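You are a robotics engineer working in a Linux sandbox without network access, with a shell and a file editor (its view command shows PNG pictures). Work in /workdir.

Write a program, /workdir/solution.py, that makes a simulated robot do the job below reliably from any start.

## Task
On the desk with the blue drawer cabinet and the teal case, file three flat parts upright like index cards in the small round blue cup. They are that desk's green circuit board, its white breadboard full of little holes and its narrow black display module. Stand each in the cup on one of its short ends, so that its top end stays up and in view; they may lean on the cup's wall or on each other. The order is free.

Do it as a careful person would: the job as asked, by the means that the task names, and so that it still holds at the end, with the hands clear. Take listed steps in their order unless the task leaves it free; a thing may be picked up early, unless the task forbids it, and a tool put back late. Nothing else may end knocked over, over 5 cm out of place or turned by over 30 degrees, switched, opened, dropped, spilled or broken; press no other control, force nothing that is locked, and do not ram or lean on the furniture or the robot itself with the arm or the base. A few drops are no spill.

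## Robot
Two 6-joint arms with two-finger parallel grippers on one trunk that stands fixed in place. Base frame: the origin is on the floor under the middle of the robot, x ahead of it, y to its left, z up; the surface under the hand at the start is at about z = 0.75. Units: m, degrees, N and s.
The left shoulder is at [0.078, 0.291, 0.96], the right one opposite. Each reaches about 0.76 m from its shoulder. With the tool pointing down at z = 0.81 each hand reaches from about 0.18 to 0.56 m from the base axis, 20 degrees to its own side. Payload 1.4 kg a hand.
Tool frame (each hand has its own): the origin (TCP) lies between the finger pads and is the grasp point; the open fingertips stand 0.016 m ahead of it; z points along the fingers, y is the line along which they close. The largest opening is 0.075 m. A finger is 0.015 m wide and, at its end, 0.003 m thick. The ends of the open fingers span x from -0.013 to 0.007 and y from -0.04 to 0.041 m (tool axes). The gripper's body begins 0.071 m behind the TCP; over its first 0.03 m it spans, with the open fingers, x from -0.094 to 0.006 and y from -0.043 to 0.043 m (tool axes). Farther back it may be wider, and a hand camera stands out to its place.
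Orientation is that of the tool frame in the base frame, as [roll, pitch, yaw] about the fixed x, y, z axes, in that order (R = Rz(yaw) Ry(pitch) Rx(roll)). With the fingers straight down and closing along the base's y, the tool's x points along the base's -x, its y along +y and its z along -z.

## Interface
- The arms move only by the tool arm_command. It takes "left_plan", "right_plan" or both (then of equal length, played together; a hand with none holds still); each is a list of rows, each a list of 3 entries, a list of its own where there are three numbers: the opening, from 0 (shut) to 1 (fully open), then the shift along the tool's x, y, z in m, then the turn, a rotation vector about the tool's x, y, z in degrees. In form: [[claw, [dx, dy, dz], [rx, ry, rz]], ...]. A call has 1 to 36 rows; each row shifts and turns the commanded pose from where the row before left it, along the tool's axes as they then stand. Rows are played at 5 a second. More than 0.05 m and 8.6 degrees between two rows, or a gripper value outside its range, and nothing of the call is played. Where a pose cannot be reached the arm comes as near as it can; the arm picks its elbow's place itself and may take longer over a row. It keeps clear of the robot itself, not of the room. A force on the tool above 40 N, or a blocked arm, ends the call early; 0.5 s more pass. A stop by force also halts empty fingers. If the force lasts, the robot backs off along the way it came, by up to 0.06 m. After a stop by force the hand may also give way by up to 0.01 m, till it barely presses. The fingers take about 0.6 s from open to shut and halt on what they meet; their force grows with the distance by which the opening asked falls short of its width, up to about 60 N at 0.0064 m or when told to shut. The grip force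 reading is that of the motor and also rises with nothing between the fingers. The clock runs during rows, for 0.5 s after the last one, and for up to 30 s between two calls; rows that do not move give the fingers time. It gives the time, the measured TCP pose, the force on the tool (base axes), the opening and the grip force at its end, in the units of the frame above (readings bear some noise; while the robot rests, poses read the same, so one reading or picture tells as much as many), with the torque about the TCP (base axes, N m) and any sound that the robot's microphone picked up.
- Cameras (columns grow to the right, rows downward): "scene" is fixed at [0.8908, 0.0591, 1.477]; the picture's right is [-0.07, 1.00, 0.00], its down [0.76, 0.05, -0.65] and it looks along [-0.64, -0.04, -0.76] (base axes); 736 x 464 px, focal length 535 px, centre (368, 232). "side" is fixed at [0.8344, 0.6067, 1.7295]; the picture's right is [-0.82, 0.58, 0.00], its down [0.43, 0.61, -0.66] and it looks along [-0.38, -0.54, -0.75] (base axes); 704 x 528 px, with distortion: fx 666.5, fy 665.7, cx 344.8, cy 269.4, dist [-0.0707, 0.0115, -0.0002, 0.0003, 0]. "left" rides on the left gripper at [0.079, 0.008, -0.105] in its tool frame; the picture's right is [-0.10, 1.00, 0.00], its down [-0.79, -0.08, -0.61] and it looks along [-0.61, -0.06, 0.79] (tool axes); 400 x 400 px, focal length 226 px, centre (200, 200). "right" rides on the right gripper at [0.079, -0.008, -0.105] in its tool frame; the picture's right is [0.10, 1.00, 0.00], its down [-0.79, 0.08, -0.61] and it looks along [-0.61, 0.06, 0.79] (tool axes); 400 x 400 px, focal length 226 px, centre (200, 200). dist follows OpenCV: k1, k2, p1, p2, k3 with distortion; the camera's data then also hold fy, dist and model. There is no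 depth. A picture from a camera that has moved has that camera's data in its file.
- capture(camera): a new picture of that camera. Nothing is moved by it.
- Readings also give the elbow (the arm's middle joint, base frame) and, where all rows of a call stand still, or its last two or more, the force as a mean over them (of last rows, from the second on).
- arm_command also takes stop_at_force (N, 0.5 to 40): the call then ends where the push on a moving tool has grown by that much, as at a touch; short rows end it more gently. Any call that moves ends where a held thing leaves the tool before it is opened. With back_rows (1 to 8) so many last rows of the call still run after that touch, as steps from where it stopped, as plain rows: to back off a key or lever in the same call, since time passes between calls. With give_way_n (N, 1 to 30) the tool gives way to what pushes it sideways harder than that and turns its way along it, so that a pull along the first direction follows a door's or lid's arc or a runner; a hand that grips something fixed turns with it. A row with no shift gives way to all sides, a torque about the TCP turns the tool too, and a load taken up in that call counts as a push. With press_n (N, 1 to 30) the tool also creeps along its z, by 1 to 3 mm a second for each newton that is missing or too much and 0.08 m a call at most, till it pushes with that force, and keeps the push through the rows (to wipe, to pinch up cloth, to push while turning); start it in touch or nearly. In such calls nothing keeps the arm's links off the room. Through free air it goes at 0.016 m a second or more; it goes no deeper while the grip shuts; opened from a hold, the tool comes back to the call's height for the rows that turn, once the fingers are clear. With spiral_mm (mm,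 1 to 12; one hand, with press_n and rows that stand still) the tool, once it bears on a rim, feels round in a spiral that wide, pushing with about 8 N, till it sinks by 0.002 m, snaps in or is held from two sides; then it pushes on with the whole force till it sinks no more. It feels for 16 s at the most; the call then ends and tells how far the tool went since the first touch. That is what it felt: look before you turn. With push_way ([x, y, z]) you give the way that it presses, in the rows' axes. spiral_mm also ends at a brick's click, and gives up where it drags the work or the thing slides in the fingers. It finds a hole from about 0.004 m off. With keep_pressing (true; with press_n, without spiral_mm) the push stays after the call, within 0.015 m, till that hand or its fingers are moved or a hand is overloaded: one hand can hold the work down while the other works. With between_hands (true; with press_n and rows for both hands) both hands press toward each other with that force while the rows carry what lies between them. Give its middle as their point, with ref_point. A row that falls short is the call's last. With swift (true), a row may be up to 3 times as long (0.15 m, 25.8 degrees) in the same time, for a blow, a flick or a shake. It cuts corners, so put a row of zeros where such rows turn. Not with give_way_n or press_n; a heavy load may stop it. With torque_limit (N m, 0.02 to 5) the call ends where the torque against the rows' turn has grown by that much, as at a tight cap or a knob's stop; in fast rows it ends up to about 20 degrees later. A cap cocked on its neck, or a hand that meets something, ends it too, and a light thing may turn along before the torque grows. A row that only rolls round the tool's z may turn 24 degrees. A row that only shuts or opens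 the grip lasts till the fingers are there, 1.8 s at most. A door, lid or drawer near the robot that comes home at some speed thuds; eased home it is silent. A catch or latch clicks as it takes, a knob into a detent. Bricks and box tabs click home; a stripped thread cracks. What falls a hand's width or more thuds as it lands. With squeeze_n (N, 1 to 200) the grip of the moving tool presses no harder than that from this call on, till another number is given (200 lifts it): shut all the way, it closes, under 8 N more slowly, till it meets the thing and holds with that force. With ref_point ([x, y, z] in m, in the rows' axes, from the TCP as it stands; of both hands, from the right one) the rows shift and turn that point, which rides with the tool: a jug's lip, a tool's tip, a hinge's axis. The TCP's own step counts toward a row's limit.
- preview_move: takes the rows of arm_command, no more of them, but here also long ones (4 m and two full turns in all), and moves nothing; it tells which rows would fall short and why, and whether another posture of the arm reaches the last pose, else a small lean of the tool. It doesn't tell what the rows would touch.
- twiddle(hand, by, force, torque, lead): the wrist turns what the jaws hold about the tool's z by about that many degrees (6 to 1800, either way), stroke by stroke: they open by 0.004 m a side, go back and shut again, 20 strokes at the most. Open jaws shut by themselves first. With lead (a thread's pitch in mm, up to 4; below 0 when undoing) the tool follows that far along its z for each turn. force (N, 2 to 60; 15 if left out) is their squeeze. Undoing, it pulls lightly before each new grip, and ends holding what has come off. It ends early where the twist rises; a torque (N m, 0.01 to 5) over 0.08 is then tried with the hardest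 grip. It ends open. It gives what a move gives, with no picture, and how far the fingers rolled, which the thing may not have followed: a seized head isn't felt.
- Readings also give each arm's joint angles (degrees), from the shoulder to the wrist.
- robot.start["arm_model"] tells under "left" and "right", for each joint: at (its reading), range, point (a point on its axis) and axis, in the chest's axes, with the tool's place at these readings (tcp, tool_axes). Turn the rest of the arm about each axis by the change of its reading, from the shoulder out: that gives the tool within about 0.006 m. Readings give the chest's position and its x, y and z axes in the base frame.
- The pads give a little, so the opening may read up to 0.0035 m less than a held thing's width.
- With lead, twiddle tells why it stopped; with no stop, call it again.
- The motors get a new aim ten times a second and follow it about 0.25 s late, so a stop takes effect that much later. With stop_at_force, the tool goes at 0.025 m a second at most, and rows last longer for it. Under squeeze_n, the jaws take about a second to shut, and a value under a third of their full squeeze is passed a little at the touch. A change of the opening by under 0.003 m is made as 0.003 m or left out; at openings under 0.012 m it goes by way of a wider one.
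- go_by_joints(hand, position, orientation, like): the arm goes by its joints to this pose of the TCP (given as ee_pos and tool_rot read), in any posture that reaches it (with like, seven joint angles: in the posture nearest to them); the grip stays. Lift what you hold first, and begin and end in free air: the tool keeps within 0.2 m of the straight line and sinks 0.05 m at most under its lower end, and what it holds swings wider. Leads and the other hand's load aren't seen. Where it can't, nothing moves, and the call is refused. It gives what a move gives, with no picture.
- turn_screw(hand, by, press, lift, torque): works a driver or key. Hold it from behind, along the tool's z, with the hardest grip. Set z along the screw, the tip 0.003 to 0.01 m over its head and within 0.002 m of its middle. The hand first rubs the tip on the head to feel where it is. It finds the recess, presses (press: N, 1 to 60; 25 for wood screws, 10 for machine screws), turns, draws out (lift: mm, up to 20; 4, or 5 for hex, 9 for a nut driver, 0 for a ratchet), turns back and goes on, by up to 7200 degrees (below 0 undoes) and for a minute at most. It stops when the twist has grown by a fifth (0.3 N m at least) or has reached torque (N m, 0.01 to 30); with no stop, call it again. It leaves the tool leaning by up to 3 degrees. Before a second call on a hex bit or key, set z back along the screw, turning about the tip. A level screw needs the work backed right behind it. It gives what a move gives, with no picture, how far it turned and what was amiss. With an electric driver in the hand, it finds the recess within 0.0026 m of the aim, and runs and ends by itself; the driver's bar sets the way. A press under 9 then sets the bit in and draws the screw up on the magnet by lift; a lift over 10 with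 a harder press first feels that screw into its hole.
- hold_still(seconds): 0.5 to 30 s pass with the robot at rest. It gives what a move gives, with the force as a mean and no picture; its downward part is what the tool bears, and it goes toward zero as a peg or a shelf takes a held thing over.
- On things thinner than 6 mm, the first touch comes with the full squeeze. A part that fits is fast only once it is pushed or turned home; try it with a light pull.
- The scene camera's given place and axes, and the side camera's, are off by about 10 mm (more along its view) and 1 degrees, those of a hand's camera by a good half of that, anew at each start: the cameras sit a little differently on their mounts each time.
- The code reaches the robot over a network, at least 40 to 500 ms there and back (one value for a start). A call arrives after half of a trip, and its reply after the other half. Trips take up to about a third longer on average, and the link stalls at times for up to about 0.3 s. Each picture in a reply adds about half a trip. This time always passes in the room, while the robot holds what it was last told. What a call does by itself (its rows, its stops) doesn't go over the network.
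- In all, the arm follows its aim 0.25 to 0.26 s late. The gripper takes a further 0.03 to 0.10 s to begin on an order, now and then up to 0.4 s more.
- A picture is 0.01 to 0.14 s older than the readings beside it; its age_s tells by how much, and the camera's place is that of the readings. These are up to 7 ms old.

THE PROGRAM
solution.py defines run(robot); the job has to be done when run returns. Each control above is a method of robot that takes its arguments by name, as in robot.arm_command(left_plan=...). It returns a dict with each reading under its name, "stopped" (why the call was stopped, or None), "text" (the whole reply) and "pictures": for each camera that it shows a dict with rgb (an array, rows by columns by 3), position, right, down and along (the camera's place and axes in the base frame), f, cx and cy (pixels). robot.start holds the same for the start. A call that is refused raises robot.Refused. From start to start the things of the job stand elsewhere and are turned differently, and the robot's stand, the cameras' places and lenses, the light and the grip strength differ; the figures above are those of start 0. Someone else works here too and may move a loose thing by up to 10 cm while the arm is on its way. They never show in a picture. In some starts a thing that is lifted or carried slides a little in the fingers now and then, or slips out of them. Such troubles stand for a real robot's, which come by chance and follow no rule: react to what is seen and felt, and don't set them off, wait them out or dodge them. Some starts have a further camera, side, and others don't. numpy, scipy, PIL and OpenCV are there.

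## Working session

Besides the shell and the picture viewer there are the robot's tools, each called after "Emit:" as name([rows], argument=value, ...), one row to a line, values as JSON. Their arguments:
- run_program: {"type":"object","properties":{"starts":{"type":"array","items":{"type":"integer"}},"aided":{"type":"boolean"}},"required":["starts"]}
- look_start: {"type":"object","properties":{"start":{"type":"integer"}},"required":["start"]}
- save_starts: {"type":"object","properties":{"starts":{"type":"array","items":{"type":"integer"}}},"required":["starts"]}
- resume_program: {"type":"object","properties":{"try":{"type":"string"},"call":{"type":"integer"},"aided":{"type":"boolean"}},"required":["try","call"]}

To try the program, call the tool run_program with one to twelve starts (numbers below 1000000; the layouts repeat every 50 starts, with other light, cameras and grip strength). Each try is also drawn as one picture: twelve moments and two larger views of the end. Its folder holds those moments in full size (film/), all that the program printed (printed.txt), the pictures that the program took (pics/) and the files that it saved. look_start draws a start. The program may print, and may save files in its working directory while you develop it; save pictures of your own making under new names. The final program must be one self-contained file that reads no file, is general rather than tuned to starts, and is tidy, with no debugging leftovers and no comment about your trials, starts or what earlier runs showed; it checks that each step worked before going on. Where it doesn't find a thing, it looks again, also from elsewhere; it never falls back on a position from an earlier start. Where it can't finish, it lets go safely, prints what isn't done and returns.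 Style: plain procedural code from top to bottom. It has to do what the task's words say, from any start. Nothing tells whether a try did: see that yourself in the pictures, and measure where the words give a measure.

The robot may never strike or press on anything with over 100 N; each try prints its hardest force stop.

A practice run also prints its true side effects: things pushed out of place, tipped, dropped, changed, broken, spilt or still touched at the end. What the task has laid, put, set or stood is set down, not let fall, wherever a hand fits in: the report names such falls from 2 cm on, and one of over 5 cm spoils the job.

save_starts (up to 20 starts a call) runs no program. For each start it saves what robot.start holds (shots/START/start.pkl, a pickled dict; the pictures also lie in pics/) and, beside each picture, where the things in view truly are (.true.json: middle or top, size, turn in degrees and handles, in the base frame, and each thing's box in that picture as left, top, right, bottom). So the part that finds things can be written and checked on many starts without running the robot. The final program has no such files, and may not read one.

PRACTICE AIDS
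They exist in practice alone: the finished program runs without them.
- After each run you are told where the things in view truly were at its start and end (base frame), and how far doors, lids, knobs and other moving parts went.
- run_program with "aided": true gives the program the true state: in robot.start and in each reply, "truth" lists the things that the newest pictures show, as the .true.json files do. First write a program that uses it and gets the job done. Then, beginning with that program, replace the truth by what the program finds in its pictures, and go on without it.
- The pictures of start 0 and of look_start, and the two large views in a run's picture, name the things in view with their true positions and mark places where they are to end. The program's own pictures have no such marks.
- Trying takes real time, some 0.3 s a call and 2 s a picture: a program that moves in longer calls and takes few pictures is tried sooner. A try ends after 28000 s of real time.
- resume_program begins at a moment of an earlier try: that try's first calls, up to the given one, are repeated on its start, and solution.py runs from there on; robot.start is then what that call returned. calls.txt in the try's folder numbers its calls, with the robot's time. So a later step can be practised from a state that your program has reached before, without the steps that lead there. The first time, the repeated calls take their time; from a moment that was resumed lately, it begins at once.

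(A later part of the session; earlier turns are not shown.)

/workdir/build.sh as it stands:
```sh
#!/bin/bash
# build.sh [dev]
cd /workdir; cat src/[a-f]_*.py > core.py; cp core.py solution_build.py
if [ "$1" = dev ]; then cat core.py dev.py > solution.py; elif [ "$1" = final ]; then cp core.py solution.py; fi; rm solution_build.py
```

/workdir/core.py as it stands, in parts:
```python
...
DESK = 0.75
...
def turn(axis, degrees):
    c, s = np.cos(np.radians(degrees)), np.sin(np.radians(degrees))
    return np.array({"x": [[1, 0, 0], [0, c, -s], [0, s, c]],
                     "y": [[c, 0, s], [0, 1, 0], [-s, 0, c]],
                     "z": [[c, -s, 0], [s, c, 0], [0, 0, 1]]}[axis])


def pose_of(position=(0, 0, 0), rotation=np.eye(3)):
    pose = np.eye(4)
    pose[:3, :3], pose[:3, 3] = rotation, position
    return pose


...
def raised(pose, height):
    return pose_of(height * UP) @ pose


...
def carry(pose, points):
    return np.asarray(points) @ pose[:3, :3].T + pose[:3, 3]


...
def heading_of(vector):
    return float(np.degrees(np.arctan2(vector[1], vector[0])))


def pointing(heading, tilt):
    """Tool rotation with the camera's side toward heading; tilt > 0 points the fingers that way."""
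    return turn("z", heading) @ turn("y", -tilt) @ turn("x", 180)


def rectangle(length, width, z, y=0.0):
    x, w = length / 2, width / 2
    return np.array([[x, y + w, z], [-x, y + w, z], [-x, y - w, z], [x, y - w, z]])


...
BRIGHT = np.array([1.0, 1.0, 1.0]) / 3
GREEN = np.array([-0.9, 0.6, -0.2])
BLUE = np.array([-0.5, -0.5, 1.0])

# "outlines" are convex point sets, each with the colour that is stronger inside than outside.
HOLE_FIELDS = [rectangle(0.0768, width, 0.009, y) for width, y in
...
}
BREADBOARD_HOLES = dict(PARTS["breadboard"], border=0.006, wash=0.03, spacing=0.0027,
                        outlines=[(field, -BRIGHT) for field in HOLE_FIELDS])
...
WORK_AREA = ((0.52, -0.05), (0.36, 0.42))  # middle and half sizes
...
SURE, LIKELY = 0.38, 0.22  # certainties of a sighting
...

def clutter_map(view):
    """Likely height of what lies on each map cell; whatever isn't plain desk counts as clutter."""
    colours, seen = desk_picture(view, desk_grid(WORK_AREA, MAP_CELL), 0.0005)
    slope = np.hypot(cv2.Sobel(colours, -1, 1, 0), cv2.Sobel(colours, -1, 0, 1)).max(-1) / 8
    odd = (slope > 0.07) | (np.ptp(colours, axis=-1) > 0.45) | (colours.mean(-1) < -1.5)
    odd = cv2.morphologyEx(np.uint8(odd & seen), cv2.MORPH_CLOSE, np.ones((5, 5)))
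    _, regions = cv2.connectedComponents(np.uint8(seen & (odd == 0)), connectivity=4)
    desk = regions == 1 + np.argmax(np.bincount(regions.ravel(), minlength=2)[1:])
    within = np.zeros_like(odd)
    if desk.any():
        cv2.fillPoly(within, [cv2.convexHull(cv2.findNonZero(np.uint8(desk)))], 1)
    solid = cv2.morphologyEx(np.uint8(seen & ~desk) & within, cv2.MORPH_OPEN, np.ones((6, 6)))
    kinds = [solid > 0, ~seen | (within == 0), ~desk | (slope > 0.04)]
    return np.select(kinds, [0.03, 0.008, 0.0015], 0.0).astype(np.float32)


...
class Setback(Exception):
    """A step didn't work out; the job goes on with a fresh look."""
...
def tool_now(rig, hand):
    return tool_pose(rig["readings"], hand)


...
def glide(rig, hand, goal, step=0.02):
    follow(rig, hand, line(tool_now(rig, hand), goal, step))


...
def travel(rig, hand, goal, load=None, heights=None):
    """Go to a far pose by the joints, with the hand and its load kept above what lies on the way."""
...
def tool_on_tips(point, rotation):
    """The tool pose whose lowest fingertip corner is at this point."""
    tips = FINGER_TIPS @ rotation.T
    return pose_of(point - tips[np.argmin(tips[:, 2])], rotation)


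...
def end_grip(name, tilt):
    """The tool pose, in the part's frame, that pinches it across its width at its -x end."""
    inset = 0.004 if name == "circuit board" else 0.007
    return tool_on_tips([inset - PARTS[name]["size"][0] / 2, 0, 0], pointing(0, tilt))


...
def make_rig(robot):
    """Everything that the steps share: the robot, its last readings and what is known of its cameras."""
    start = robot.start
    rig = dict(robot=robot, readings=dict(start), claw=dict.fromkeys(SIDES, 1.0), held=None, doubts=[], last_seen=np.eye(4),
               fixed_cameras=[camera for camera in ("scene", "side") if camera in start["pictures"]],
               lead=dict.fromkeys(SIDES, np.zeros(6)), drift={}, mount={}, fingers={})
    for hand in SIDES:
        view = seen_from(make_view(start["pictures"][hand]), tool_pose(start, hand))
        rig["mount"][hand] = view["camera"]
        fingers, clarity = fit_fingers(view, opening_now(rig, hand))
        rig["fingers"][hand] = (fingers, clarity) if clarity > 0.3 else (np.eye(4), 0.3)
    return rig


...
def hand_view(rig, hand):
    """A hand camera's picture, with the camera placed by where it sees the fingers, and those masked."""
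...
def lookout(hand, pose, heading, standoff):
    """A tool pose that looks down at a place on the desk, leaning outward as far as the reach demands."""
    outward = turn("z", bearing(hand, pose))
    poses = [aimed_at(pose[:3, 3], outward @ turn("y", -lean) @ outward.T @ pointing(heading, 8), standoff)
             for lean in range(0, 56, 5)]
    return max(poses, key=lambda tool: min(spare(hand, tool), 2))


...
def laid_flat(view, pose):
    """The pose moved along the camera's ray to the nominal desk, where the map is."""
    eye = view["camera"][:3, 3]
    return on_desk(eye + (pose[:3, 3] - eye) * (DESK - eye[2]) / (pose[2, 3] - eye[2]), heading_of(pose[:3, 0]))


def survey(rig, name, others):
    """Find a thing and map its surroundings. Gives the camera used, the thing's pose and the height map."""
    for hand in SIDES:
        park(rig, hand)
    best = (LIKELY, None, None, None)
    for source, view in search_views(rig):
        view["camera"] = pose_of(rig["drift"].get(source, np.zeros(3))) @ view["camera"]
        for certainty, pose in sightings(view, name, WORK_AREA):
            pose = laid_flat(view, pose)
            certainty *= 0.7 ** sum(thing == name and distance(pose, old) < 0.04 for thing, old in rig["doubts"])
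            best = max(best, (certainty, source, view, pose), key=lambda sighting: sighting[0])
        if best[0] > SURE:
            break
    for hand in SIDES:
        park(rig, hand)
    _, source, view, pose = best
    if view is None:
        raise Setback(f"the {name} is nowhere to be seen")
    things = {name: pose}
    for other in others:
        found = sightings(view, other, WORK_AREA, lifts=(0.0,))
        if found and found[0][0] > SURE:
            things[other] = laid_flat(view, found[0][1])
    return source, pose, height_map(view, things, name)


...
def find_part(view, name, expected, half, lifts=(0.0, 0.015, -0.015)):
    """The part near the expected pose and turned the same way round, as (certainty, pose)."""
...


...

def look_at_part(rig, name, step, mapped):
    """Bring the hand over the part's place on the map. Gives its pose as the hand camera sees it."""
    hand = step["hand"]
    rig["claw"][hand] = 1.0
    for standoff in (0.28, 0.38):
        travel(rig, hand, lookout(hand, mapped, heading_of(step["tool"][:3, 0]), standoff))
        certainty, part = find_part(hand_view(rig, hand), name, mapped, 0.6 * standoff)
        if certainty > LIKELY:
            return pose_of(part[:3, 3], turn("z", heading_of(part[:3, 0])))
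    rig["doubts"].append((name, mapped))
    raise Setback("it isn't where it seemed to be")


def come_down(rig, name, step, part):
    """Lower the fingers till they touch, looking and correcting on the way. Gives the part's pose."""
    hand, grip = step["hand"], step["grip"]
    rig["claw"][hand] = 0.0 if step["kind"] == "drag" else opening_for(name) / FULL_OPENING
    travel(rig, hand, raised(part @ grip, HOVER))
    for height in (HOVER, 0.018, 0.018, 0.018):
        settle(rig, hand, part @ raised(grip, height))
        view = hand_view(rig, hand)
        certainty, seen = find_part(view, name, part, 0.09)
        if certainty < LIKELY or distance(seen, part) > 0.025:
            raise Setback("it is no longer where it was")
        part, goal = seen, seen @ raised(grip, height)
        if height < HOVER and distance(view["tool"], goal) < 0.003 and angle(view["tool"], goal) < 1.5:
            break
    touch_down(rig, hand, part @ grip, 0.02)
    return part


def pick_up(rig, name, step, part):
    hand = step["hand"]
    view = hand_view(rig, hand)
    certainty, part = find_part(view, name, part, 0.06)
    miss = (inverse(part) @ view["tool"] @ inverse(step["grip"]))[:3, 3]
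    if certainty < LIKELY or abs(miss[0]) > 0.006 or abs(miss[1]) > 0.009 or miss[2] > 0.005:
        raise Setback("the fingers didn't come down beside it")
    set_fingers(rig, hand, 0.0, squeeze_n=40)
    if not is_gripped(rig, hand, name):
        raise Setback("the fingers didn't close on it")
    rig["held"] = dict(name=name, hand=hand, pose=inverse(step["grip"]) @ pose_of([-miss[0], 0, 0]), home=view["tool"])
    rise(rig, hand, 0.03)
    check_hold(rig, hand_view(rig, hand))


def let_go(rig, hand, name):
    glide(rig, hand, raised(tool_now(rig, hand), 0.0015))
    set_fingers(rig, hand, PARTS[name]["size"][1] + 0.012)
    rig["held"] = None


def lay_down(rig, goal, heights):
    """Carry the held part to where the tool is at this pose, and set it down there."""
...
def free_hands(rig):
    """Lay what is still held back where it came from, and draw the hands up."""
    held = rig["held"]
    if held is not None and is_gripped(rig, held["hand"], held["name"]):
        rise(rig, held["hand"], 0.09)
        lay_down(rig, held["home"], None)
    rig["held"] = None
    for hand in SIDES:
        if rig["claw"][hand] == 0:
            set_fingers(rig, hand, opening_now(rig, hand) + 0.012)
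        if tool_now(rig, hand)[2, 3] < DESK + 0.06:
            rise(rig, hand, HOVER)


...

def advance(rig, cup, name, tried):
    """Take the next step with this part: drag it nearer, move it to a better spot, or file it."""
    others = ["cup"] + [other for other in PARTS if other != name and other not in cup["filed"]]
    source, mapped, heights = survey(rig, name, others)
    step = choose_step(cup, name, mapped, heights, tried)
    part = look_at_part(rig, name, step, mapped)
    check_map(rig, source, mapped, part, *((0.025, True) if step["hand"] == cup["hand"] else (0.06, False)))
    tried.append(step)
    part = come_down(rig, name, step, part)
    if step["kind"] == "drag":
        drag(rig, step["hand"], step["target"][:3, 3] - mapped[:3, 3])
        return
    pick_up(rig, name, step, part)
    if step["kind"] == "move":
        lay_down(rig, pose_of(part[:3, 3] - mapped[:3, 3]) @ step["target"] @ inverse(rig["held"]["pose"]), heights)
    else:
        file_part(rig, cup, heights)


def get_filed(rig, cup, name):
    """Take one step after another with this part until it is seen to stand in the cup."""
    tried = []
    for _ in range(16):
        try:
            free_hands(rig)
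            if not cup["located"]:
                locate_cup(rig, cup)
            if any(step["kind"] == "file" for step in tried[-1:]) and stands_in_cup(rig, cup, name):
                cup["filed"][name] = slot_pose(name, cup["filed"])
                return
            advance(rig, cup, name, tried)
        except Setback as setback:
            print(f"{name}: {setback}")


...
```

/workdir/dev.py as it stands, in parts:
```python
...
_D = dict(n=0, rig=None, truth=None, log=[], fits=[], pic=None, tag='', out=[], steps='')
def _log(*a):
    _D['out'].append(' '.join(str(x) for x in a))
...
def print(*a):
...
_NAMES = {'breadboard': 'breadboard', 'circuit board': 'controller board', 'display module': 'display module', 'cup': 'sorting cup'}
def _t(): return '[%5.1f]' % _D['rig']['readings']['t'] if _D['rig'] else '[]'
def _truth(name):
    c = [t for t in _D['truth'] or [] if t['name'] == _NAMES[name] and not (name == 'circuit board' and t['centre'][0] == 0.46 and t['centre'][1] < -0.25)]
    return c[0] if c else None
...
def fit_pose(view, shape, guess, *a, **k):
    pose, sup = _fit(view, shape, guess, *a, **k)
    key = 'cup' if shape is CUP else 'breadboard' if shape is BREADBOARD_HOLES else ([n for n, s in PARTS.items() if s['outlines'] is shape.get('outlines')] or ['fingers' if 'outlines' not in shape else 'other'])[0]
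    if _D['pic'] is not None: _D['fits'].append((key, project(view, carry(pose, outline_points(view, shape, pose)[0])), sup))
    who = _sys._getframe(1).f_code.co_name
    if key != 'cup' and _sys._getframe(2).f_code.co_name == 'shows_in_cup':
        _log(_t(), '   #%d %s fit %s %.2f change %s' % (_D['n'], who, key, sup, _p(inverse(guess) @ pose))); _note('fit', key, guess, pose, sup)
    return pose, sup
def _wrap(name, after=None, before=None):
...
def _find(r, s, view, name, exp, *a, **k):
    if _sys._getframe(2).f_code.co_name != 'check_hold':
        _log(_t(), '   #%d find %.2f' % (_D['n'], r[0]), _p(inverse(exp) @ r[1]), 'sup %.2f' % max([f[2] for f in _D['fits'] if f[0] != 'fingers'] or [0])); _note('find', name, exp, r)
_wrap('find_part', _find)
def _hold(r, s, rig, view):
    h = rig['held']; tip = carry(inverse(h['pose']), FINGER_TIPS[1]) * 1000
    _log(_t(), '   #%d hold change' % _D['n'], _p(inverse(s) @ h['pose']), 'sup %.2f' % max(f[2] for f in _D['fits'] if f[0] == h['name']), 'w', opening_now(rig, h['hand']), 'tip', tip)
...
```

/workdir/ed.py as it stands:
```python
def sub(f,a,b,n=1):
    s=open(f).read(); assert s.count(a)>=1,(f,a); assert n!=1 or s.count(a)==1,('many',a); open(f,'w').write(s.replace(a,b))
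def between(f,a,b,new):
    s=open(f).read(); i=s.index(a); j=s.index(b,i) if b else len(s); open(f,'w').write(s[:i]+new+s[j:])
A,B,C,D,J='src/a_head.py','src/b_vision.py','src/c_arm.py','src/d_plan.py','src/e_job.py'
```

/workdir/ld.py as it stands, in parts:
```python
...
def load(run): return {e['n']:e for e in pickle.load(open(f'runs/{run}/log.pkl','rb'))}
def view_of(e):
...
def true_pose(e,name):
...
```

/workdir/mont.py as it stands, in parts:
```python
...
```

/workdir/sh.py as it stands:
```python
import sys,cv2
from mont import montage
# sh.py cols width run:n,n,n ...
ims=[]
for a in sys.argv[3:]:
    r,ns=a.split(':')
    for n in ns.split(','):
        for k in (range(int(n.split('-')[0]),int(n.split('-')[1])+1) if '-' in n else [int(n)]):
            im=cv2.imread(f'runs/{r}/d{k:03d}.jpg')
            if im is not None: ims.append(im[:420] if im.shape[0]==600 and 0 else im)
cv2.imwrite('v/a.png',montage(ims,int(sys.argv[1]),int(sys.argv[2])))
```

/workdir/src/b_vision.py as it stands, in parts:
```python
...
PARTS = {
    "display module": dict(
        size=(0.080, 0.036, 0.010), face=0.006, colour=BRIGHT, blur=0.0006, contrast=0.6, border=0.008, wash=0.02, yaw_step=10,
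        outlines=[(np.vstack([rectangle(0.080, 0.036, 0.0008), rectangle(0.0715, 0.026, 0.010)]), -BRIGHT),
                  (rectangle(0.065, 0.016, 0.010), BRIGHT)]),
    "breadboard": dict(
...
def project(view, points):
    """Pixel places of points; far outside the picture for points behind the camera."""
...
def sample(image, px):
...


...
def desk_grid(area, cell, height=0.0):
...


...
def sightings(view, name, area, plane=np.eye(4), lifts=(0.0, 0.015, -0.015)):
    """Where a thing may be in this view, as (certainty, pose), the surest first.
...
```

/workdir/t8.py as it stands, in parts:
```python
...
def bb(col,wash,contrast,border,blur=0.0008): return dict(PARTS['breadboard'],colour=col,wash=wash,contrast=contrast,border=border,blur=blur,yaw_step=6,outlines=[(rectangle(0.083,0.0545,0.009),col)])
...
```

View /workdir/v/a.png

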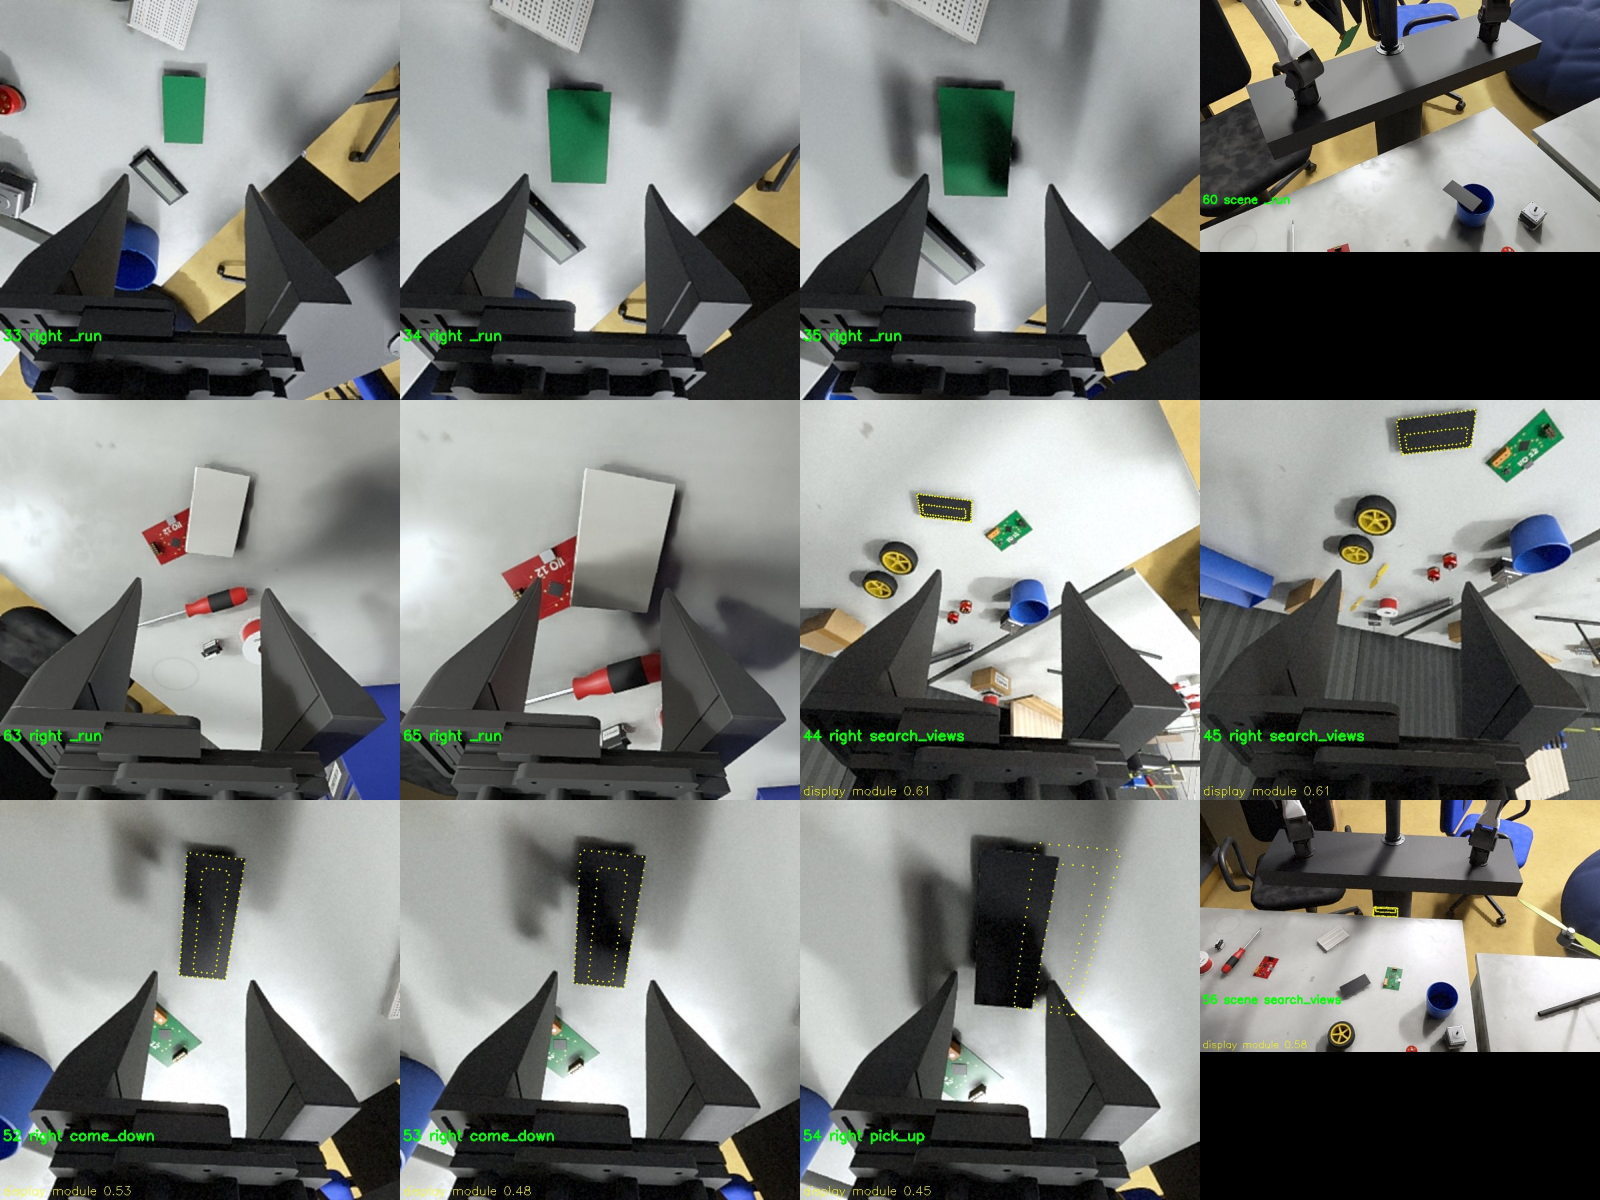

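```bash
cd /workdir; cat > t9.py <<'E'
from ld import *
import glob,os
def texture(view,name,pose):
    length,width,_=PARTS[name]['size']
    grid=desk_grid(((0,0),(length/2-0.004,width/2-0.004)),0.0005)-[0,0,DESK-PARTS[name]['face']]
    shade=np.log(sample(view['rgb'].mean(2),project(view,carry(pose,grid)))+15)
    d=cv2.GaussianBlur(shade,(0,0),2)-cv2.GaussianBlur(shade,(0,0),7)
    return d.std()
res={}
for r in sorted(os.listdir('runs')):
    if not os.path.exists(f'runs/{r}/log.pkl') or r<'007': continue
    L=load(r)
    for n,e in L.items():
        if 'look_at_part' in e['tag']:
            for c in e['calls']:
                if c[0]=='find' and c[3][0]>0.22:
                    res.setdefault(c[1],[]).append((round(float(texture(view_of(e),c[1],c[3][1])),3),r[1:3]+'/'+r[9:],n))
for k,v in res.items(): print(k,sorted(v)[:9],'median',np.median([x[0] for x in v]))
import t8
core.PARTS['c']=t8.bb(t8.WARM,0.01,0.05,0.006)
for r,ns,look,name in (('012_start18',(33,34,35),'circuit board','circuit board'),('012_start3',(61,63,64,65),'c','breadboard'),('011_start0',(42,43,44,45,51,52,53),'db','display module')):
    L=load(r)
    for n in ns:
        v=view_of(L[n]); t=true_pose(L[n],name); f=sightings(v,look,(t[:2,3],(0.05,0.05)))
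        print(r,n,L[n]['cam'],f and (round(f[0][0],2),round(float(texture(v,look,f[0][1])),3)))
E
OMP_NUM_THREADS=1 python3 t9.py
```

```text
display module [(0.016, '11/0', 51), (0.016, '11/0', 93), (0.017, '11/0', 65), (0.017, '11/0', 146), (0.018, '11/0', 79), (0.018, '11/0', 107), (0.018, '11/0', 132), (0.021, '11/0', 160), (0.023, '11/0', 120)] median 0.197
breadboard [(0.016, '11/12', 31), (0.017, '11/12', 37), (0.017, '11/34', 27), (0.019, '11/34', 31), (0.02, '11/34', 37), (0.025, '11/0', 172), (0.025, '11/1', 47), (0.025, '11/1', 49), (0.026, '11/1', 40)] median 0.025
circuit board [(0.13, '11/34', 65), (0.134, '11/34', 51), (0.135, '12/3', 43), (0.138, '11/12', 50), (0.139, '12/3', 30), (0.139, '12/3', 55), (0.14, '11/12', 55), (0.14, '12/3', 23), (0.14, '12/3', 36)] median 0.14
012_start18 33 right (0.64, 0.007)
012_start18 34 right (0.65, 0.03)
012_start18 35 right (0.61, 0.053)
012_start3 61 side (0.49, 0.014)
012_start3 63 right (0.51, 0.002)
012_start3 64 right (0.39, 0.013)
012_start3 65 right (0.37, 0.022)
011_start0 42 scene (0.48, 0.014)
011_start0 43 side (0.81, 0.009)
011_start0 44 right (0.86, 0.022)
011_start0 45 right (0.86, 0.021)
011_start0 51 right (0.7, 0.017)
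011_start0 52 right (0.71, 0.031)
011_start0 53 right (0.67, 0.057)
```

```bash
cd /workdir; cat > p1.py <<'E'
from ed import *
import re
# --- shapes table
between(B,'# "outlines" are convex point sets','BREADBOARD_HOLES =','''# "outlines" are convex point sets, each with the colour that is stronger inside than outside. "face" is the height of
# what shows from above, "inset" how far from its end a part is pinched, "plain" the texture that its face always has.
HOLE_FIELDS = [rectangle(0.0768, width, 0.009, y) for width, y in
               [(0.005, -0.0219), (0.013, -0.0086), (0.013, 0.0086), (0.005, 0.0219)]]
DISPLAY_BODY = np.vstack([rectangle(0.080, 0.036, 0.0008), rectangle(0.0715, 0.026, 0.010)])
SHAPES = {
    "display module": dict(
        size=(0.080, 0.036, 0.010), face=0.006, inset=0.007, plain=0.06, colour=BRIGHT,
        blur=0.0006, contrast=0.6, border=0.008, wash=0.02, yaw_step=10,
        outlines=[(DISPLAY_BODY, -BRIGHT), (rectangle(0.065, 0.016, 0.010), BRIGHT)]),
    "breadboard": dict(
        size=(0.083, 0.0545, 0.009), face=0.009, inset=0.007, plain=0.011, colour=BRIGHT,
        blur=0.0012, contrast=0.1, border=0.0, wash=0.006, yaw_step=4,
        outlines=[(rectangle(0.083, 0.0545, 0.009), BRIGHT)] + [(field, -BRIGHT) for field in HOLE_FIELDS]),
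    "circuit board": dict(
        size=(0.070, 0.045, 0.010), face=0.002, inset=0.004, plain=0.06, colour=GREEN,
        blur=0.0006, contrast=0.12, border=0.010, yaw_step=10,
        outlines=[(rectangle(0.0686, 0.045, 0.0012), GREEN)]),
}
PARTS = tuple(SHAPES)
FACE_DOWN = ", face down"
SHAPES["display module" + FACE_DOWN] = dict(
    SHAPES["display module"], face=0.009, outlines=[([0, 0, 0.010] - DISPLAY_BODY, -BRIGHT)])
SHAPES["breadboard" + FACE_DOWN] = dict(
    SHAPES["breadboard"], colour=CREAM, blur=0.0008, contrast=0.05, border=0.006, wash=0.01, yaw_step=6,
    outlines=[(rectangle(0.083, 0.0545, 0.009), CREAM)])
SHAPES["circuit board" + FACE_DOWN] = dict(
    SHAPES["circuit board"], face=0.009, outlines=[(rectangle(0.0686, 0.045, 0.009), GREEN)])
''')
sub(B,'BLUE = np.array([-0.5, -0.5, 1.0])\n','BLUE = np.array([-0.5, -0.5, 1.0])\nCREAM = np.array([1.5, 0.33, -0.85])\n')
for f in (B,D,J):
    s=open(f).read(); open(f,'w').write(s.replace('PARTS[','SHAPES['))
sub(D,'''    inset = 0.004 if name == "circuit board" else 0.007
    return tool_on_tips([inset - SHAPES[name]["size"][0] / 2, 0, 0], pointing(0, tilt))''','''    return tool_on_tips([SHAPES[name]["inset"] - SHAPES[name]["size"][0] / 2, 0, 0], pointing(0, tilt))''')
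sub(B,'''def clutter_map(view):''','''def shows_back(view, name, pose):
    """Whether the part at this pose is too plain for its face to be up."""
    shape = SHAPES[name]
    grid = desk_grid(((0, 0), np.array(shape["size"][:2]) / 2 - 0.004), 0.0005, shape["face"] - DESK)
    shade = np.log(sample(view["rgb"].mean(2), project(view, carry(pose, grid))) + 15)
    return (cv2.GaussianBlur(shade, (0, 0), 2) - cv2.GaussianBlur(shade, (0, 0), 7)).std() < shape["plain"]


def clutter_map(view):''')
# --- job
sub(J,'''held=None, doubts=[], last_seen=np.eye(4),
''','''held=None, fallen_at=None,
               doubts=[], last_seen=np.eye(4),
''')
sub(J,'''        for certainty, pose in sightings(view, name, WORK_AREA):
            pose = laid_flat(view, pose)
''','''        found = sightings(view, name, WORK_AREA)
        if name in PARTS and rig["fallen_at"] is not None:
            backs = sightings(view, name + FACE_DOWN, (rig["fallen_at"][:2, 3], (0.2, 0.2)))
            found += [(0.7 * certainty, pose) for certainty, pose in backs]
        for certainty, pose in found:
            pose = laid_flat(view, pose)
''')
between(J,'def look_at_part(','def come_down(','''def look_at_part(rig, name, step, mapped):
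    """Bring the hand over the part's place on the map. Gives the name of its shape as it lies, and its pose."""
    hand = step["hand"]
    rig["claw"][hand] = 1.0
    for standoff in (0.28, 0.38):
        travel(rig, hand, lookout(hand, mapped, heading_of(step["tool"][:3, 0]), standoff))
        view, best = hand_view(rig, hand), (LIKELY, None, None)
        for side in [name] if rig["fallen_at"] is None else [name, name + FACE_DOWN]:
            certainty, part = find_part(view, side, mapped, 0.6 * standoff)
            if certainty > best[0] and (rig["fallen_at"] is None or shows_back(view, side, part) == (side != name)):
                best = (certainty, side, part)
        _, side, part = best
        if side is not None:
            return side, pose_of(part[:3, 3], turn("z", heading_of(part[:3, 0])))
    rig["doubts"].append((name, mapped))
    raise Setback("it isn't where it seemed to be")


''')
sub(J,'''    let_go(rig, hand, name)
    glide(rig, hand, raised(tool_now(rig, hand), 0.025), 0.008)
''','''    let_go(rig, hand, name)
    rig["fallen_at"] = cup["pose"]  # should it turn out not to stand there
    glide(rig, hand, raised(tool_now(rig, hand), 0.025), 0.008)
''')
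sub(J,'''        lay_down(rig, held["home"], None)
    rig["held"] = None
''','''        lay_down(rig, held["home"], None)
    elif held is not None:
        rig.update(held=None, fallen_at=tool_now(rig, held["hand"]))
''')
sub(J,'''    part = look_at_part(rig, name, step, mapped)
''','''    side, part = look_at_part(rig, name, step, mapped)
''')
sub(J,'part = come_down(rig, name, step, part)','part = come_down(rig, side, step, part)')
sub(J,'    pick_up(rig, name, step, part)\n','    pick_up(rig, side, step, part)\n')
sub(J,'''    tried = []
    for _ in range(16):
''','''    tried, rig["fallen_at"] = [], None
    for steps_left in range(16, -1, -1):
''')
sub(J,'''            advance(rig, cup, name, tried)
''','''            if steps_left:
                advance(rig, cup, name, tried)
''')
sub('dev.py','PARTS.items()','SHAPES.items()')
sub('dev.py',"t['name'] == _NAMES[name] and not (name == 'circuit board'","t['name'] == _NAMES[name.removesuffix(FACE_DOWN)] and not (name.startswith('circuit board')")
sub('dev.py',"_log(_t(), '   #%d find %.2f' % (_D['n'], r[0]),","_log(_t(), '   #%d find%s %.2f' % (_D['n'], ' BACK' * (name not in PARTS), r[0]),")
sub('dev.py',"_wrap('find_part', _find)","_wrap('find_part', _find)\n_wrap('shows_back', lambda r, s, v, name, p: _log('      shows_back', name, r))\n_wrap('look_at_part', lambda r, s, *a: r[0] in PARTS or _D.update(steps=_D['steps'] + '(back)'))")
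E
python3 p1.py; ./build.sh dev; python3 -c "import solution"; grep -n "PARTS" core.py
```

```text
109:PARTS = tuple(SHAPES)
912:        if name in PARTS and rig["fallen_at"] is not None:
1008:    source, mapped, heights = survey(rig, "cup", [name for name in PARTS if name not in cup["filed"]])
1183:    others = ["cup"] + [other for other in PARTS if other != name and other not in cup["filed"]]
1220:    for name in PARTS:
1230:    for name in PARTS:
```

Emit:
run_program(starts=[0,3,10,5,11,20], aided=true)

```text
start 0: the program ran to its end; ended at 398 s after 237 calls; force stops 0; side effects: none; picture: runs/013_start0/film.png
truly, at the start (base frame, m): breadboard middle [0.348, -0.161, 0.754], turned -42.0 degrees; spare cup top [0.55, 0.162, 0.754], turned -6.0 degrees; controller board middle [0.475, 0.031, 0.755], turned 172.0 degrees; display module middle [0.576, 0.048, 0.755], turned -173.0 degrees; controller board middle [0.46, -0.334, 0.755], turned 170.0 degrees; quadcopter propeller middle [0.525, 0.375, 1.052], turned to 0.0 degrees (shut 0.0, open 360.0); screwdriver middle [0.406, -0.417, 0.761], turned 164.0 degrees; robot wheel middle [0.645, -0.081, 0.762], turned -156.0 degrees; sorting cup middle [0.55, 0.162, 0.78], turned -6.0 degrees; servo middle [0.398, -0.492, 0.764], turned 176.0 degrees; wire reel middle [0.469, -0.515, 0.768], turned 166.0 degrees; stepper motor middle [0.636, 0.195, 0.779], turned -169.0 degrees; robot wheel middle [0.739, -0.081, 0.762], turned 173.0 degrees; drone motor middle [0.676, 0.09, 0.767], turned -172.0 degrees
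truly, at the end (base frame, m): breadboard middle [0.559, 0.171, 0.796], turned -136.0 degrees; spare cup top [0.55, 0.162, 0.754], turned -6.0 degrees; controller board middle [0.552, 0.162, 0.789], turned -136.0 degrees; display module middle [0.566, 0.178, 0.794], turned -136.0 degrees; quadcopter propeller middle [0.525, 0.375, 1.052], turned to 0.0 degrees (shut 0.0, open 360.0)
truly, parts that move: quadcopter propeller turns from 0 (shut) to 360 (open) degrees: 0 at the start, 0 to 0 on the way, 0 at the end; quadcopter propeller turns from 0 (shut) to 360 (open) degrees: 0 at the start, 0 to 0 on the way, 0 at the end; quadcopter propeller turns from 0 (shut) to 360 (open) degrees: 0 at the start, 0 to 0 on the way, 0 at the end
#2 display module: things lie elsewhere than on the map
#53 t 397  d:m d:f b:f c:m c:f cpu 32 {'right': 0.71, 'left': 0.46}

start 3: the program ran to its end; ended at 411 s after 222 calls; force stops 0; side effects: none; picture: runs/013_start3/film.png
truly, at the start (base frame, m): breadboard middle [0.329, -0.33, 0.754], turned 134.0 degrees; spare cup top [0.5, -0.076, 0.754], turned -114.0 degrees; controller board middle [0.316, -0.051, 0.755], turned -108.0 degrees; display module middle [0.366, -0.18, 0.755], turned 115.0 degrees; controller board middle [0.46, -0.384, 0.755], turned 170.0 degrees; screwdriver middle [0.406, -0.467, 0.761], turned 164.0 degrees; servo middle [0.398, -0.542, 0.764], turned 176.0 degrees; wire reel middle [0.469, -0.565, 0.768], turned 166.0 degrees; sorting cup middle [0.5, -0.076, 0.78], turned -114.0 degrees; robot wheel middle [0.587, -0.25, 0.762], turned -156.0 degrees; stepper motor middle [0.578, 0.025, 0.779], turned -169.0 degrees; drone motor middle [0.618, -0.079, 0.767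], turned -172.0 degrees; robot wheel middle [0.681, -0.25, 0.762], turned 173.0 degrees; quadcopter propeller middle [0.525, 0.325, 1.052], turned to 0.0 degrees (shut 0.0, open 360.0); servo middle [0.458, -0.807, 0.899], turned -119.0 degrees; drone motor middle [0.673, -0.078, 0.767], turned 176.0 degrees
truly, at the end (base frame, m): breadboard middle [0.514, -0.067, 0.796], turned -151.0 degrees; spare cup top [0.504, -0.074, 0.754], turned -114.0 degrees; controller board middle [0.504, -0.072, 0.789], turned -151.0 degrees; display module middle [0.523, -0.063, 0.794], turned -151.0 degrees; quadcopter propeller middle [0.525, 0.325, 1.052], turned to 0.0 degrees (shut 0.0, open 360.0)
truly, parts that move: quadcopter propeller turns from 0 (shut) to 360 (open) degrees: 0 at the start, 0 to 0 on the way, 0 at the end
#5 display module: it is no longer where it was
#12 display module: the right arm was stopped: stopped in row 5 (right hand): the held thing left the tool; the co
#32 breadboard: the right arm was stopped: stopped in row 21 (right hand): the held thing left the tool; the comma
#62 t 410  d:f d:f d:f b:f b:d b:f c:f cpu 50 {'right': 0.71, 'left': 0.66}

start 10: the program ran to its end; ended at 1021 s after 521 calls; force stops 0; side effects: none; picture: runs/013_start10/film.png
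truly, at the start (base frame, m): breadboard middle [0.549, -0.166, 0.754], turned -74.0 degrees; spare cup top [0.681, 0.046, 0.754], turned -141.0 degrees; controller board middle [0.413, 0.05, 0.755], turned -109.0 degrees; display module middle [0.503, -0.062, 0.755], turned -4.0 degrees; controller board middle [0.46, -0.334, 0.755], turned 170.0 degrees; screwdriver middle [0.406, -0.417, 0.761], turned 164.0 degrees; quadcopter propeller middle [0.525, 0.375, 1.052], turned to 0.0 degrees (shut 0.0, open 360.0); servo middle [0.398, -0.492, 0.764], turned 176.0 degrees; wire reel middle [0.469, -0.515, 0.768], turned 166.0 degrees; sorting cup middle [0.681, 0.046, 0.78], turned -141.0 degrees
truly, at the end (base frame, m): breadboard middle [0.692, 0.051, 0.796], turned -151.0 degrees; spare cup top [0.681, 0.046, 0.754], turned -141.0 degrees; controller board middle [0.68, 0.048, 0.789], turned 29.0 degrees; display module middle [0.7, 0.057, 0.794], turned 29.0 degrees; quadcopter propeller middle [0.525, 0.375, 1.052], turned to 0.0 degrees (shut 0.0, open 360.0)
truly, parts that move: quadcopter propeller turns from 0 (shut) to 360 (open) degrees: 0 at the start, 0 to 0 on the way, 0 at the end
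#5 display module: it is no longer where it was
#18 display module: it is out of reach
#27 display module: it is out of reach
#34 display module: the right arm was stopped: stopped in row 18 (right hand): the held thing left the tool; the c
#40 display module: it is no longer where it was
#45 display module: it is no longer where it was
#50 display module: it is no longer where it was
#115 t 1020  d:m d:m d:f d:f d:f d:m(back) d:d(back) d:m(back) d:d(back) d:m(back) d:f(back) b:f c:m c:f cpu 143 {'right': 0.71, 'left': 0.68}

start 5: the program ran to its end; ended at 649 s after 351 calls; force stops 0; side effects: none; picture: runs/013_start5/film.png
truly, at the start (base frame, m): breadboard middle [0.52, -0.14, 0.754], turned 154.0 degrees; spare cup top [0.459, 0.154, 0.754], turned -32.0 degrees; controller board middle [0.577, -0.054, 0.755], turned -178.0 degrees; display module middle [0.62, 0.053, 0.755], turned 178.0 degrees; sorting cup middle [0.459, 0.154, 0.78], turned -32.0 degrees; stepper motor middle [0.56, 0.257, 0.779], turned -124.0 degrees; quadcopter propeller middle [0.318, 0.424, 1.052], turned to 0.0 degrees (shut 0.0, open 360.0); drone motor middle [0.662, 0.212, 0.767], turned -127.0 degrees; drone motor middle [0.7, 0.252, 0.767], turned -138.0 degrees; robot wheel middle [0.761, 0.069, 0.762], turned -111.0 degrees
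truly, at the end (base frame, m): breadboard middle [0.468, 0.163, 0.796], turned 49.0 degrees; spare cup top [0.459, 0.154, 0.754], turned -33.0 degrees; controller board middle [0.459, 0.155, 0.789], turned -131.0 degrees; display module middle [0.475, 0.169, 0.794], turned 49.0 degrees; quadcopter propeller middle [0.318, 0.424, 1.052], turned to 0.0 degrees (shut 0.0, open 360.0); quadcopter propeller middle [0.028, 0.559, 1.052], turned to 0.0 degrees (shut 0.0, open 360.0); battery pack middle [0.258, 0.628, 1.048], turned -115.0 degrees; sorting cup middle [0.46, 0.154, 0.78], turned -33.0 degrees; quadcopter middle [0.24, 0.636, 0.898], turned -115.0 degrees; quadcopter arming switch middle [0.198, 0.656, 1.048], turned to -0.0 degrees (shut 0.0, open 50.0)
truly, parts that move: quadcopter propeller turns from 0 (shut) to 360 (open) degrees: 0 at the start, 0 to 0 on the way, 0 at the end; quadcopter propeller turns from 0 (shut) to 360 (open) degrees: 0 at the start, 0 to 0 on the way, 0 at the end; quadcopter propeller turns from 0 (shut) to 360 (open) degrees: 0 at the start, 0 to 0 on the way, 0 at the end; quadcopter arming switch turns from 0 (shut) to 50 (open) degrees: -0 at the start, -0 to -0 on the way, -0 at the end
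#15 display module: it is no longer where it was
#45 breadboard: the right arm was stopped: stopped in row 4 (right hand): the held thing left the tool; the comman
#76 t 648  d:d d:m d:f d:d d:f b:m b:f b:f c:m c:f cpu 57 {'right': 0.73, 'left': 0.71}

start 11: the program ran to its end; ended at 541 s after 288 calls; force stops 0; side effects: none; picture: runs/013_start11/film.png
truly, at the start (base frame, m): breadboard middle [0.396, -0.074, 0.754], turned 144.0 degrees; spare cup top [0.505, 0.158, 0.754], turned -10.0 degrees; controller board middle [0.504, 0.019, 0.755], turned 82.0 degrees; display module middle [0.68, 0.043, 0.755], turned 140.0 degrees; sorting cup middle [0.505, 0.158, 0.78], turned -10.0 degrees; quadcopter propeller middle [0.525, 0.375, 1.052], turned to 0.0 degrees (shut 0.0, open 360.0); controller board middle [0.46, -0.334, 0.755], turned 170.0 degrees; screwdriver middle [0.406, -0.417, 0.761], turned 164.0 degrees; servo middle [0.398, -0.492, 0.764], turned 176.0 degrees; stepper motor middle [0.746, 0.195, 0.779], turned -169.0 degrees; quadcopter middle [0.62, 0.58, 0.898], turned -160.0 degrees
truly, at the end (base frame, m): breadboard middle [0.515, 0.167, 0.795], turned -134.0 degrees; spare cup top [0.506, 0.159, 0.754], turned -10.0 degrees; controller board middle [0.506, 0.159, 0.789], turned -134.0 degrees; display module middle [0.521, 0.174, 0.794], turned 46.0 degrees; quadcopter propeller middle [0.525, 0.375, 1.052], turned to 0.0 degrees (shut 0.0, open 360.0)
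truly, parts that move: quadcopter propeller turns from 0 (shut) to 360 (open) degrees: 0 at the start, 0 to 0 on the way, 0 at the end
#2 display module: things lie elsewhere than on the map
#24 display module: it is out of reach
#55 circuit board: it is no longer where it was
#68 t 541  d:dL d:d d:f d:f b:f c:m c:f cpu 44 {'right': 0.77, 'left': 0.65}

start 20: the program ran to its end; ended at 1056 s after 409 calls; force stops 0; side effects: none; picture: runs/013_start20/film.png
truly, at the start (base frame, m): breadboard middle [0.554, -0.203, 0.754], turned 146.0 degrees; spare cup top [0.646, -0.009, 0.754], turned -8.0 degrees; controller board middle [0.468, 0.044, 0.755], turned 33.0 degrees; display module middle [0.734, -0.025, 0.755], turned -76.0 degrees; controller board middle [0.51, -0.384, 0.755], turned 170.0 degrees; screwdriver middle [0.456, -0.467, 0.761], turned 164.0 degrees; servo middle [0.448, -0.542, 0.764], turned 176.0 degrees; sorting cup middle [0.646, -0.009, 0.78], turned -8.0 degrees; quadcopter propeller middle [0.575, 0.325, 1.052], turned to 0.0 degrees (shut 0.0, open 360.0); wire reel middle [0.519, -0.565, 0.768], turned 166.0 degrees
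truly, at the end (base frame, m): breadboard middle [0.661, 0.001, 0.795], turned 27.0 degrees; spare cup top [0.649, -0.006, 0.754], turned -8.0 degrees; controller board middle [0.65, -0.003, 0.789], turned -153.0 degrees; display module middle [0.734, -0.025, 0.755], turned -76.0 degrees; quadcopter propeller middle [0.575, 0.325, 1.052], turned to 0.0 degrees (shut 0.0, open 360.0)
truly, parts that move: quadcopter propeller turns from 0 (shut) to 360 (open) degrees: 0 at the start, 0 to 0 on the way, 0 at the end
#5 display module: it is no longer where it was
#8 display module: it is no longer where it was
#11 display module: it is no longer where it was
#14 display module: it is no longer where it was
#17 display module: it is no longer where it was
#20 display module: it is no longer where it was
#23 display module: it is no longer where it was
#26 display module: it is no longer where it was
#29 display module: it is no longer where it was
#32 display module: it is no longer where it was
#35 display module: it is no longer where it was
#38 display module: it is no longer where it was
#41 display module: it is no longer where it was
#44 display module: it is no longer where it was
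#47 display module: it is no longer where it was
#50 display module: it is no longer where it was
#71 circuit board: it is no longer where it was
#89 The display module is NOT filed.
#89 t 1055  d:d d:d d:d d:d d:dL d:dL d:d d:dL d:d d:d d:dL d:d d:dL d:d d:dL d:d b:m b:f c:m c:m c:f cpu 116 {'right': 0.71, 'left': 0.66}
```

```bash
cd /workdir; head -40 runs/013_start20/log.txt | cut -c1-170; python3 sh.py 4 450 013_start20:3-5,8,17,20,26,35
```

```text
[ 12.7] survey #1 cup scene [652.  -4.] -1 
filing right [14, 10] 0
[ 23.6]    #2 cup [649.   -7.1 754. ] axis [-0.8 -0.6] sup 0.99 TRUE [0.646, -0.009, 0.78] yaw -8.0 tilt 0
[ 32.3] survey #3 display module scene [738. -24.] 104 TRUE [0.734, -0.025, 0.755] yaw -76.0 tilt 0
STEP drag right 22.0 q [ 14.  82.  45.  -2.   7. -86.] lean 56 to [ 717. -172.]
[ 47.4]    #4 find 0.29 [-2.  -0.9  0.5][ 3.3  0.2 -1.3] sup 0.71
[ 58.3]    #5 find 0.10 [ 14.8  75.  -16.1][  0.9   2.3 -77.4] sup 0.31
!! [ 58.3] #5 display module: it is no longer where it was
[ 61.1]    fingers 0.0119 moved [-0.4 -0.4 -1. ]
[ 76.1] survey #6 display module scene [739. -26.] 104 TRUE [0.734, -0.025, 0.755] yaw -76.0 tilt 0
STEP drag right 21.9 q [ 14.  82.  45.  -2.   7. -86.] lean 56 to [ 718. -174.]
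[ 91.5]    #7 find 0.30 [-0.2 -1.2 -0.6][ 2.9  0.3 -1.5] sup 0.71
[102.0]    #8 find 0.09 [-39.3 -11.8 -22.3][  3.1  -0.5 -89.8] sup 0.35
!! [102.0] #8 display module: it is no longer where it was
[104.8]    fingers 0.0119 moved [-1.  -0.2 -3.1]
[119.8] survey #9 display module scene [740. -25.] 104 TRUE [0.734, -0.025, 0.755] yaw -76.0 tilt 0
STEP drag right 22.3 q [ 14.  82.  44.  -2.   7. -86.] lean 56 to [ 719. -174.]
[135.3]    #10 find 0.30 [1.  3.4 2.5][ 4.3  0.4 -1.6] sup 0.75
[145.7]    #11 find 0.12 [ 16.3  80.4 -12.6][  2.2  -0.8 -75.7] sup 0.40
!! [145.7] #11 display module: it is no longer where it was
[148.4]    fingers 0.0119 moved [-1.1  0.1 -2.8]
[163.9] survey #12 display module scene [737. -25.] 104 TRUE [0.734, -0.025, 0.755] yaw -76.0 tilt 0
STEP drag right 21.7 q [ 14.  81.  46.  -3.   7. -86.] lean 56 to [ 716. -174.]
[178.7]    #13 find 0.30 [-1.  -3.  -0.5][ 2.9  0.  -1.2] sup 0.71
[189.2]    #14 find 0.12 [-84.8  -5.4  18.7][ 0.3 -1.1 77. ] sup 0.40
!! [189.2] #14 display module: it is no longer where it was
[193.3]    fingers 0.0119 moved [ 0.9 -0.9  0.3]
[208.4] survey #15 display module scene [740. -25.] 104 TRUE [0.734, -0.025, 0.755] yaw -76.0 tilt 0
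STEP drag left 21.8 q [-19.  85.  38.   1.  -6.  86.] lean 56 to [733.  64.]
[224.6]    #16 find 0.37 [  2.8   6.7 -12.3][ 4.5  0.1 -4.7] sup 0.74
[234.8]    #17 find 0.16 [-82.6  16.7  15.7][-0.1 -2.3 85.8] sup 0.56
!! [234.8] #17 display module: it is no longer where it was
[237.5]    fingers 0.0119 moved [ 0.8 -0.1  0.8]
[253.0] survey #18 display module scene [740. -25.] 104 TRUE [0.734, -0.025, 0.755] yaw -76.0 tilt 0
STEP drag left 21.9 q [-19.  85.  38.   1.  -6.  86.] lean 56 to [730.  94.]
[269.3]    #19 find 0.33 [  2.3   6.4 -12.5][ 4.4  0.2 -4.9] sup 0.71
[279.5]    #20 find 0.12 [  8.6  84.9 -22.3][ -1.    0.7 -87.9] sup 0.45
!! [279.5] #20 display module: it is no longer where it was
[282.3]    fingers 0.0119 moved [ 0.1 -0.2 -1.3]
[298.4] survey #21 display module scene [740. -25.] 104 TRUE [0.734, -0.025, 0.755] yaw -76.0 tilt 0
```

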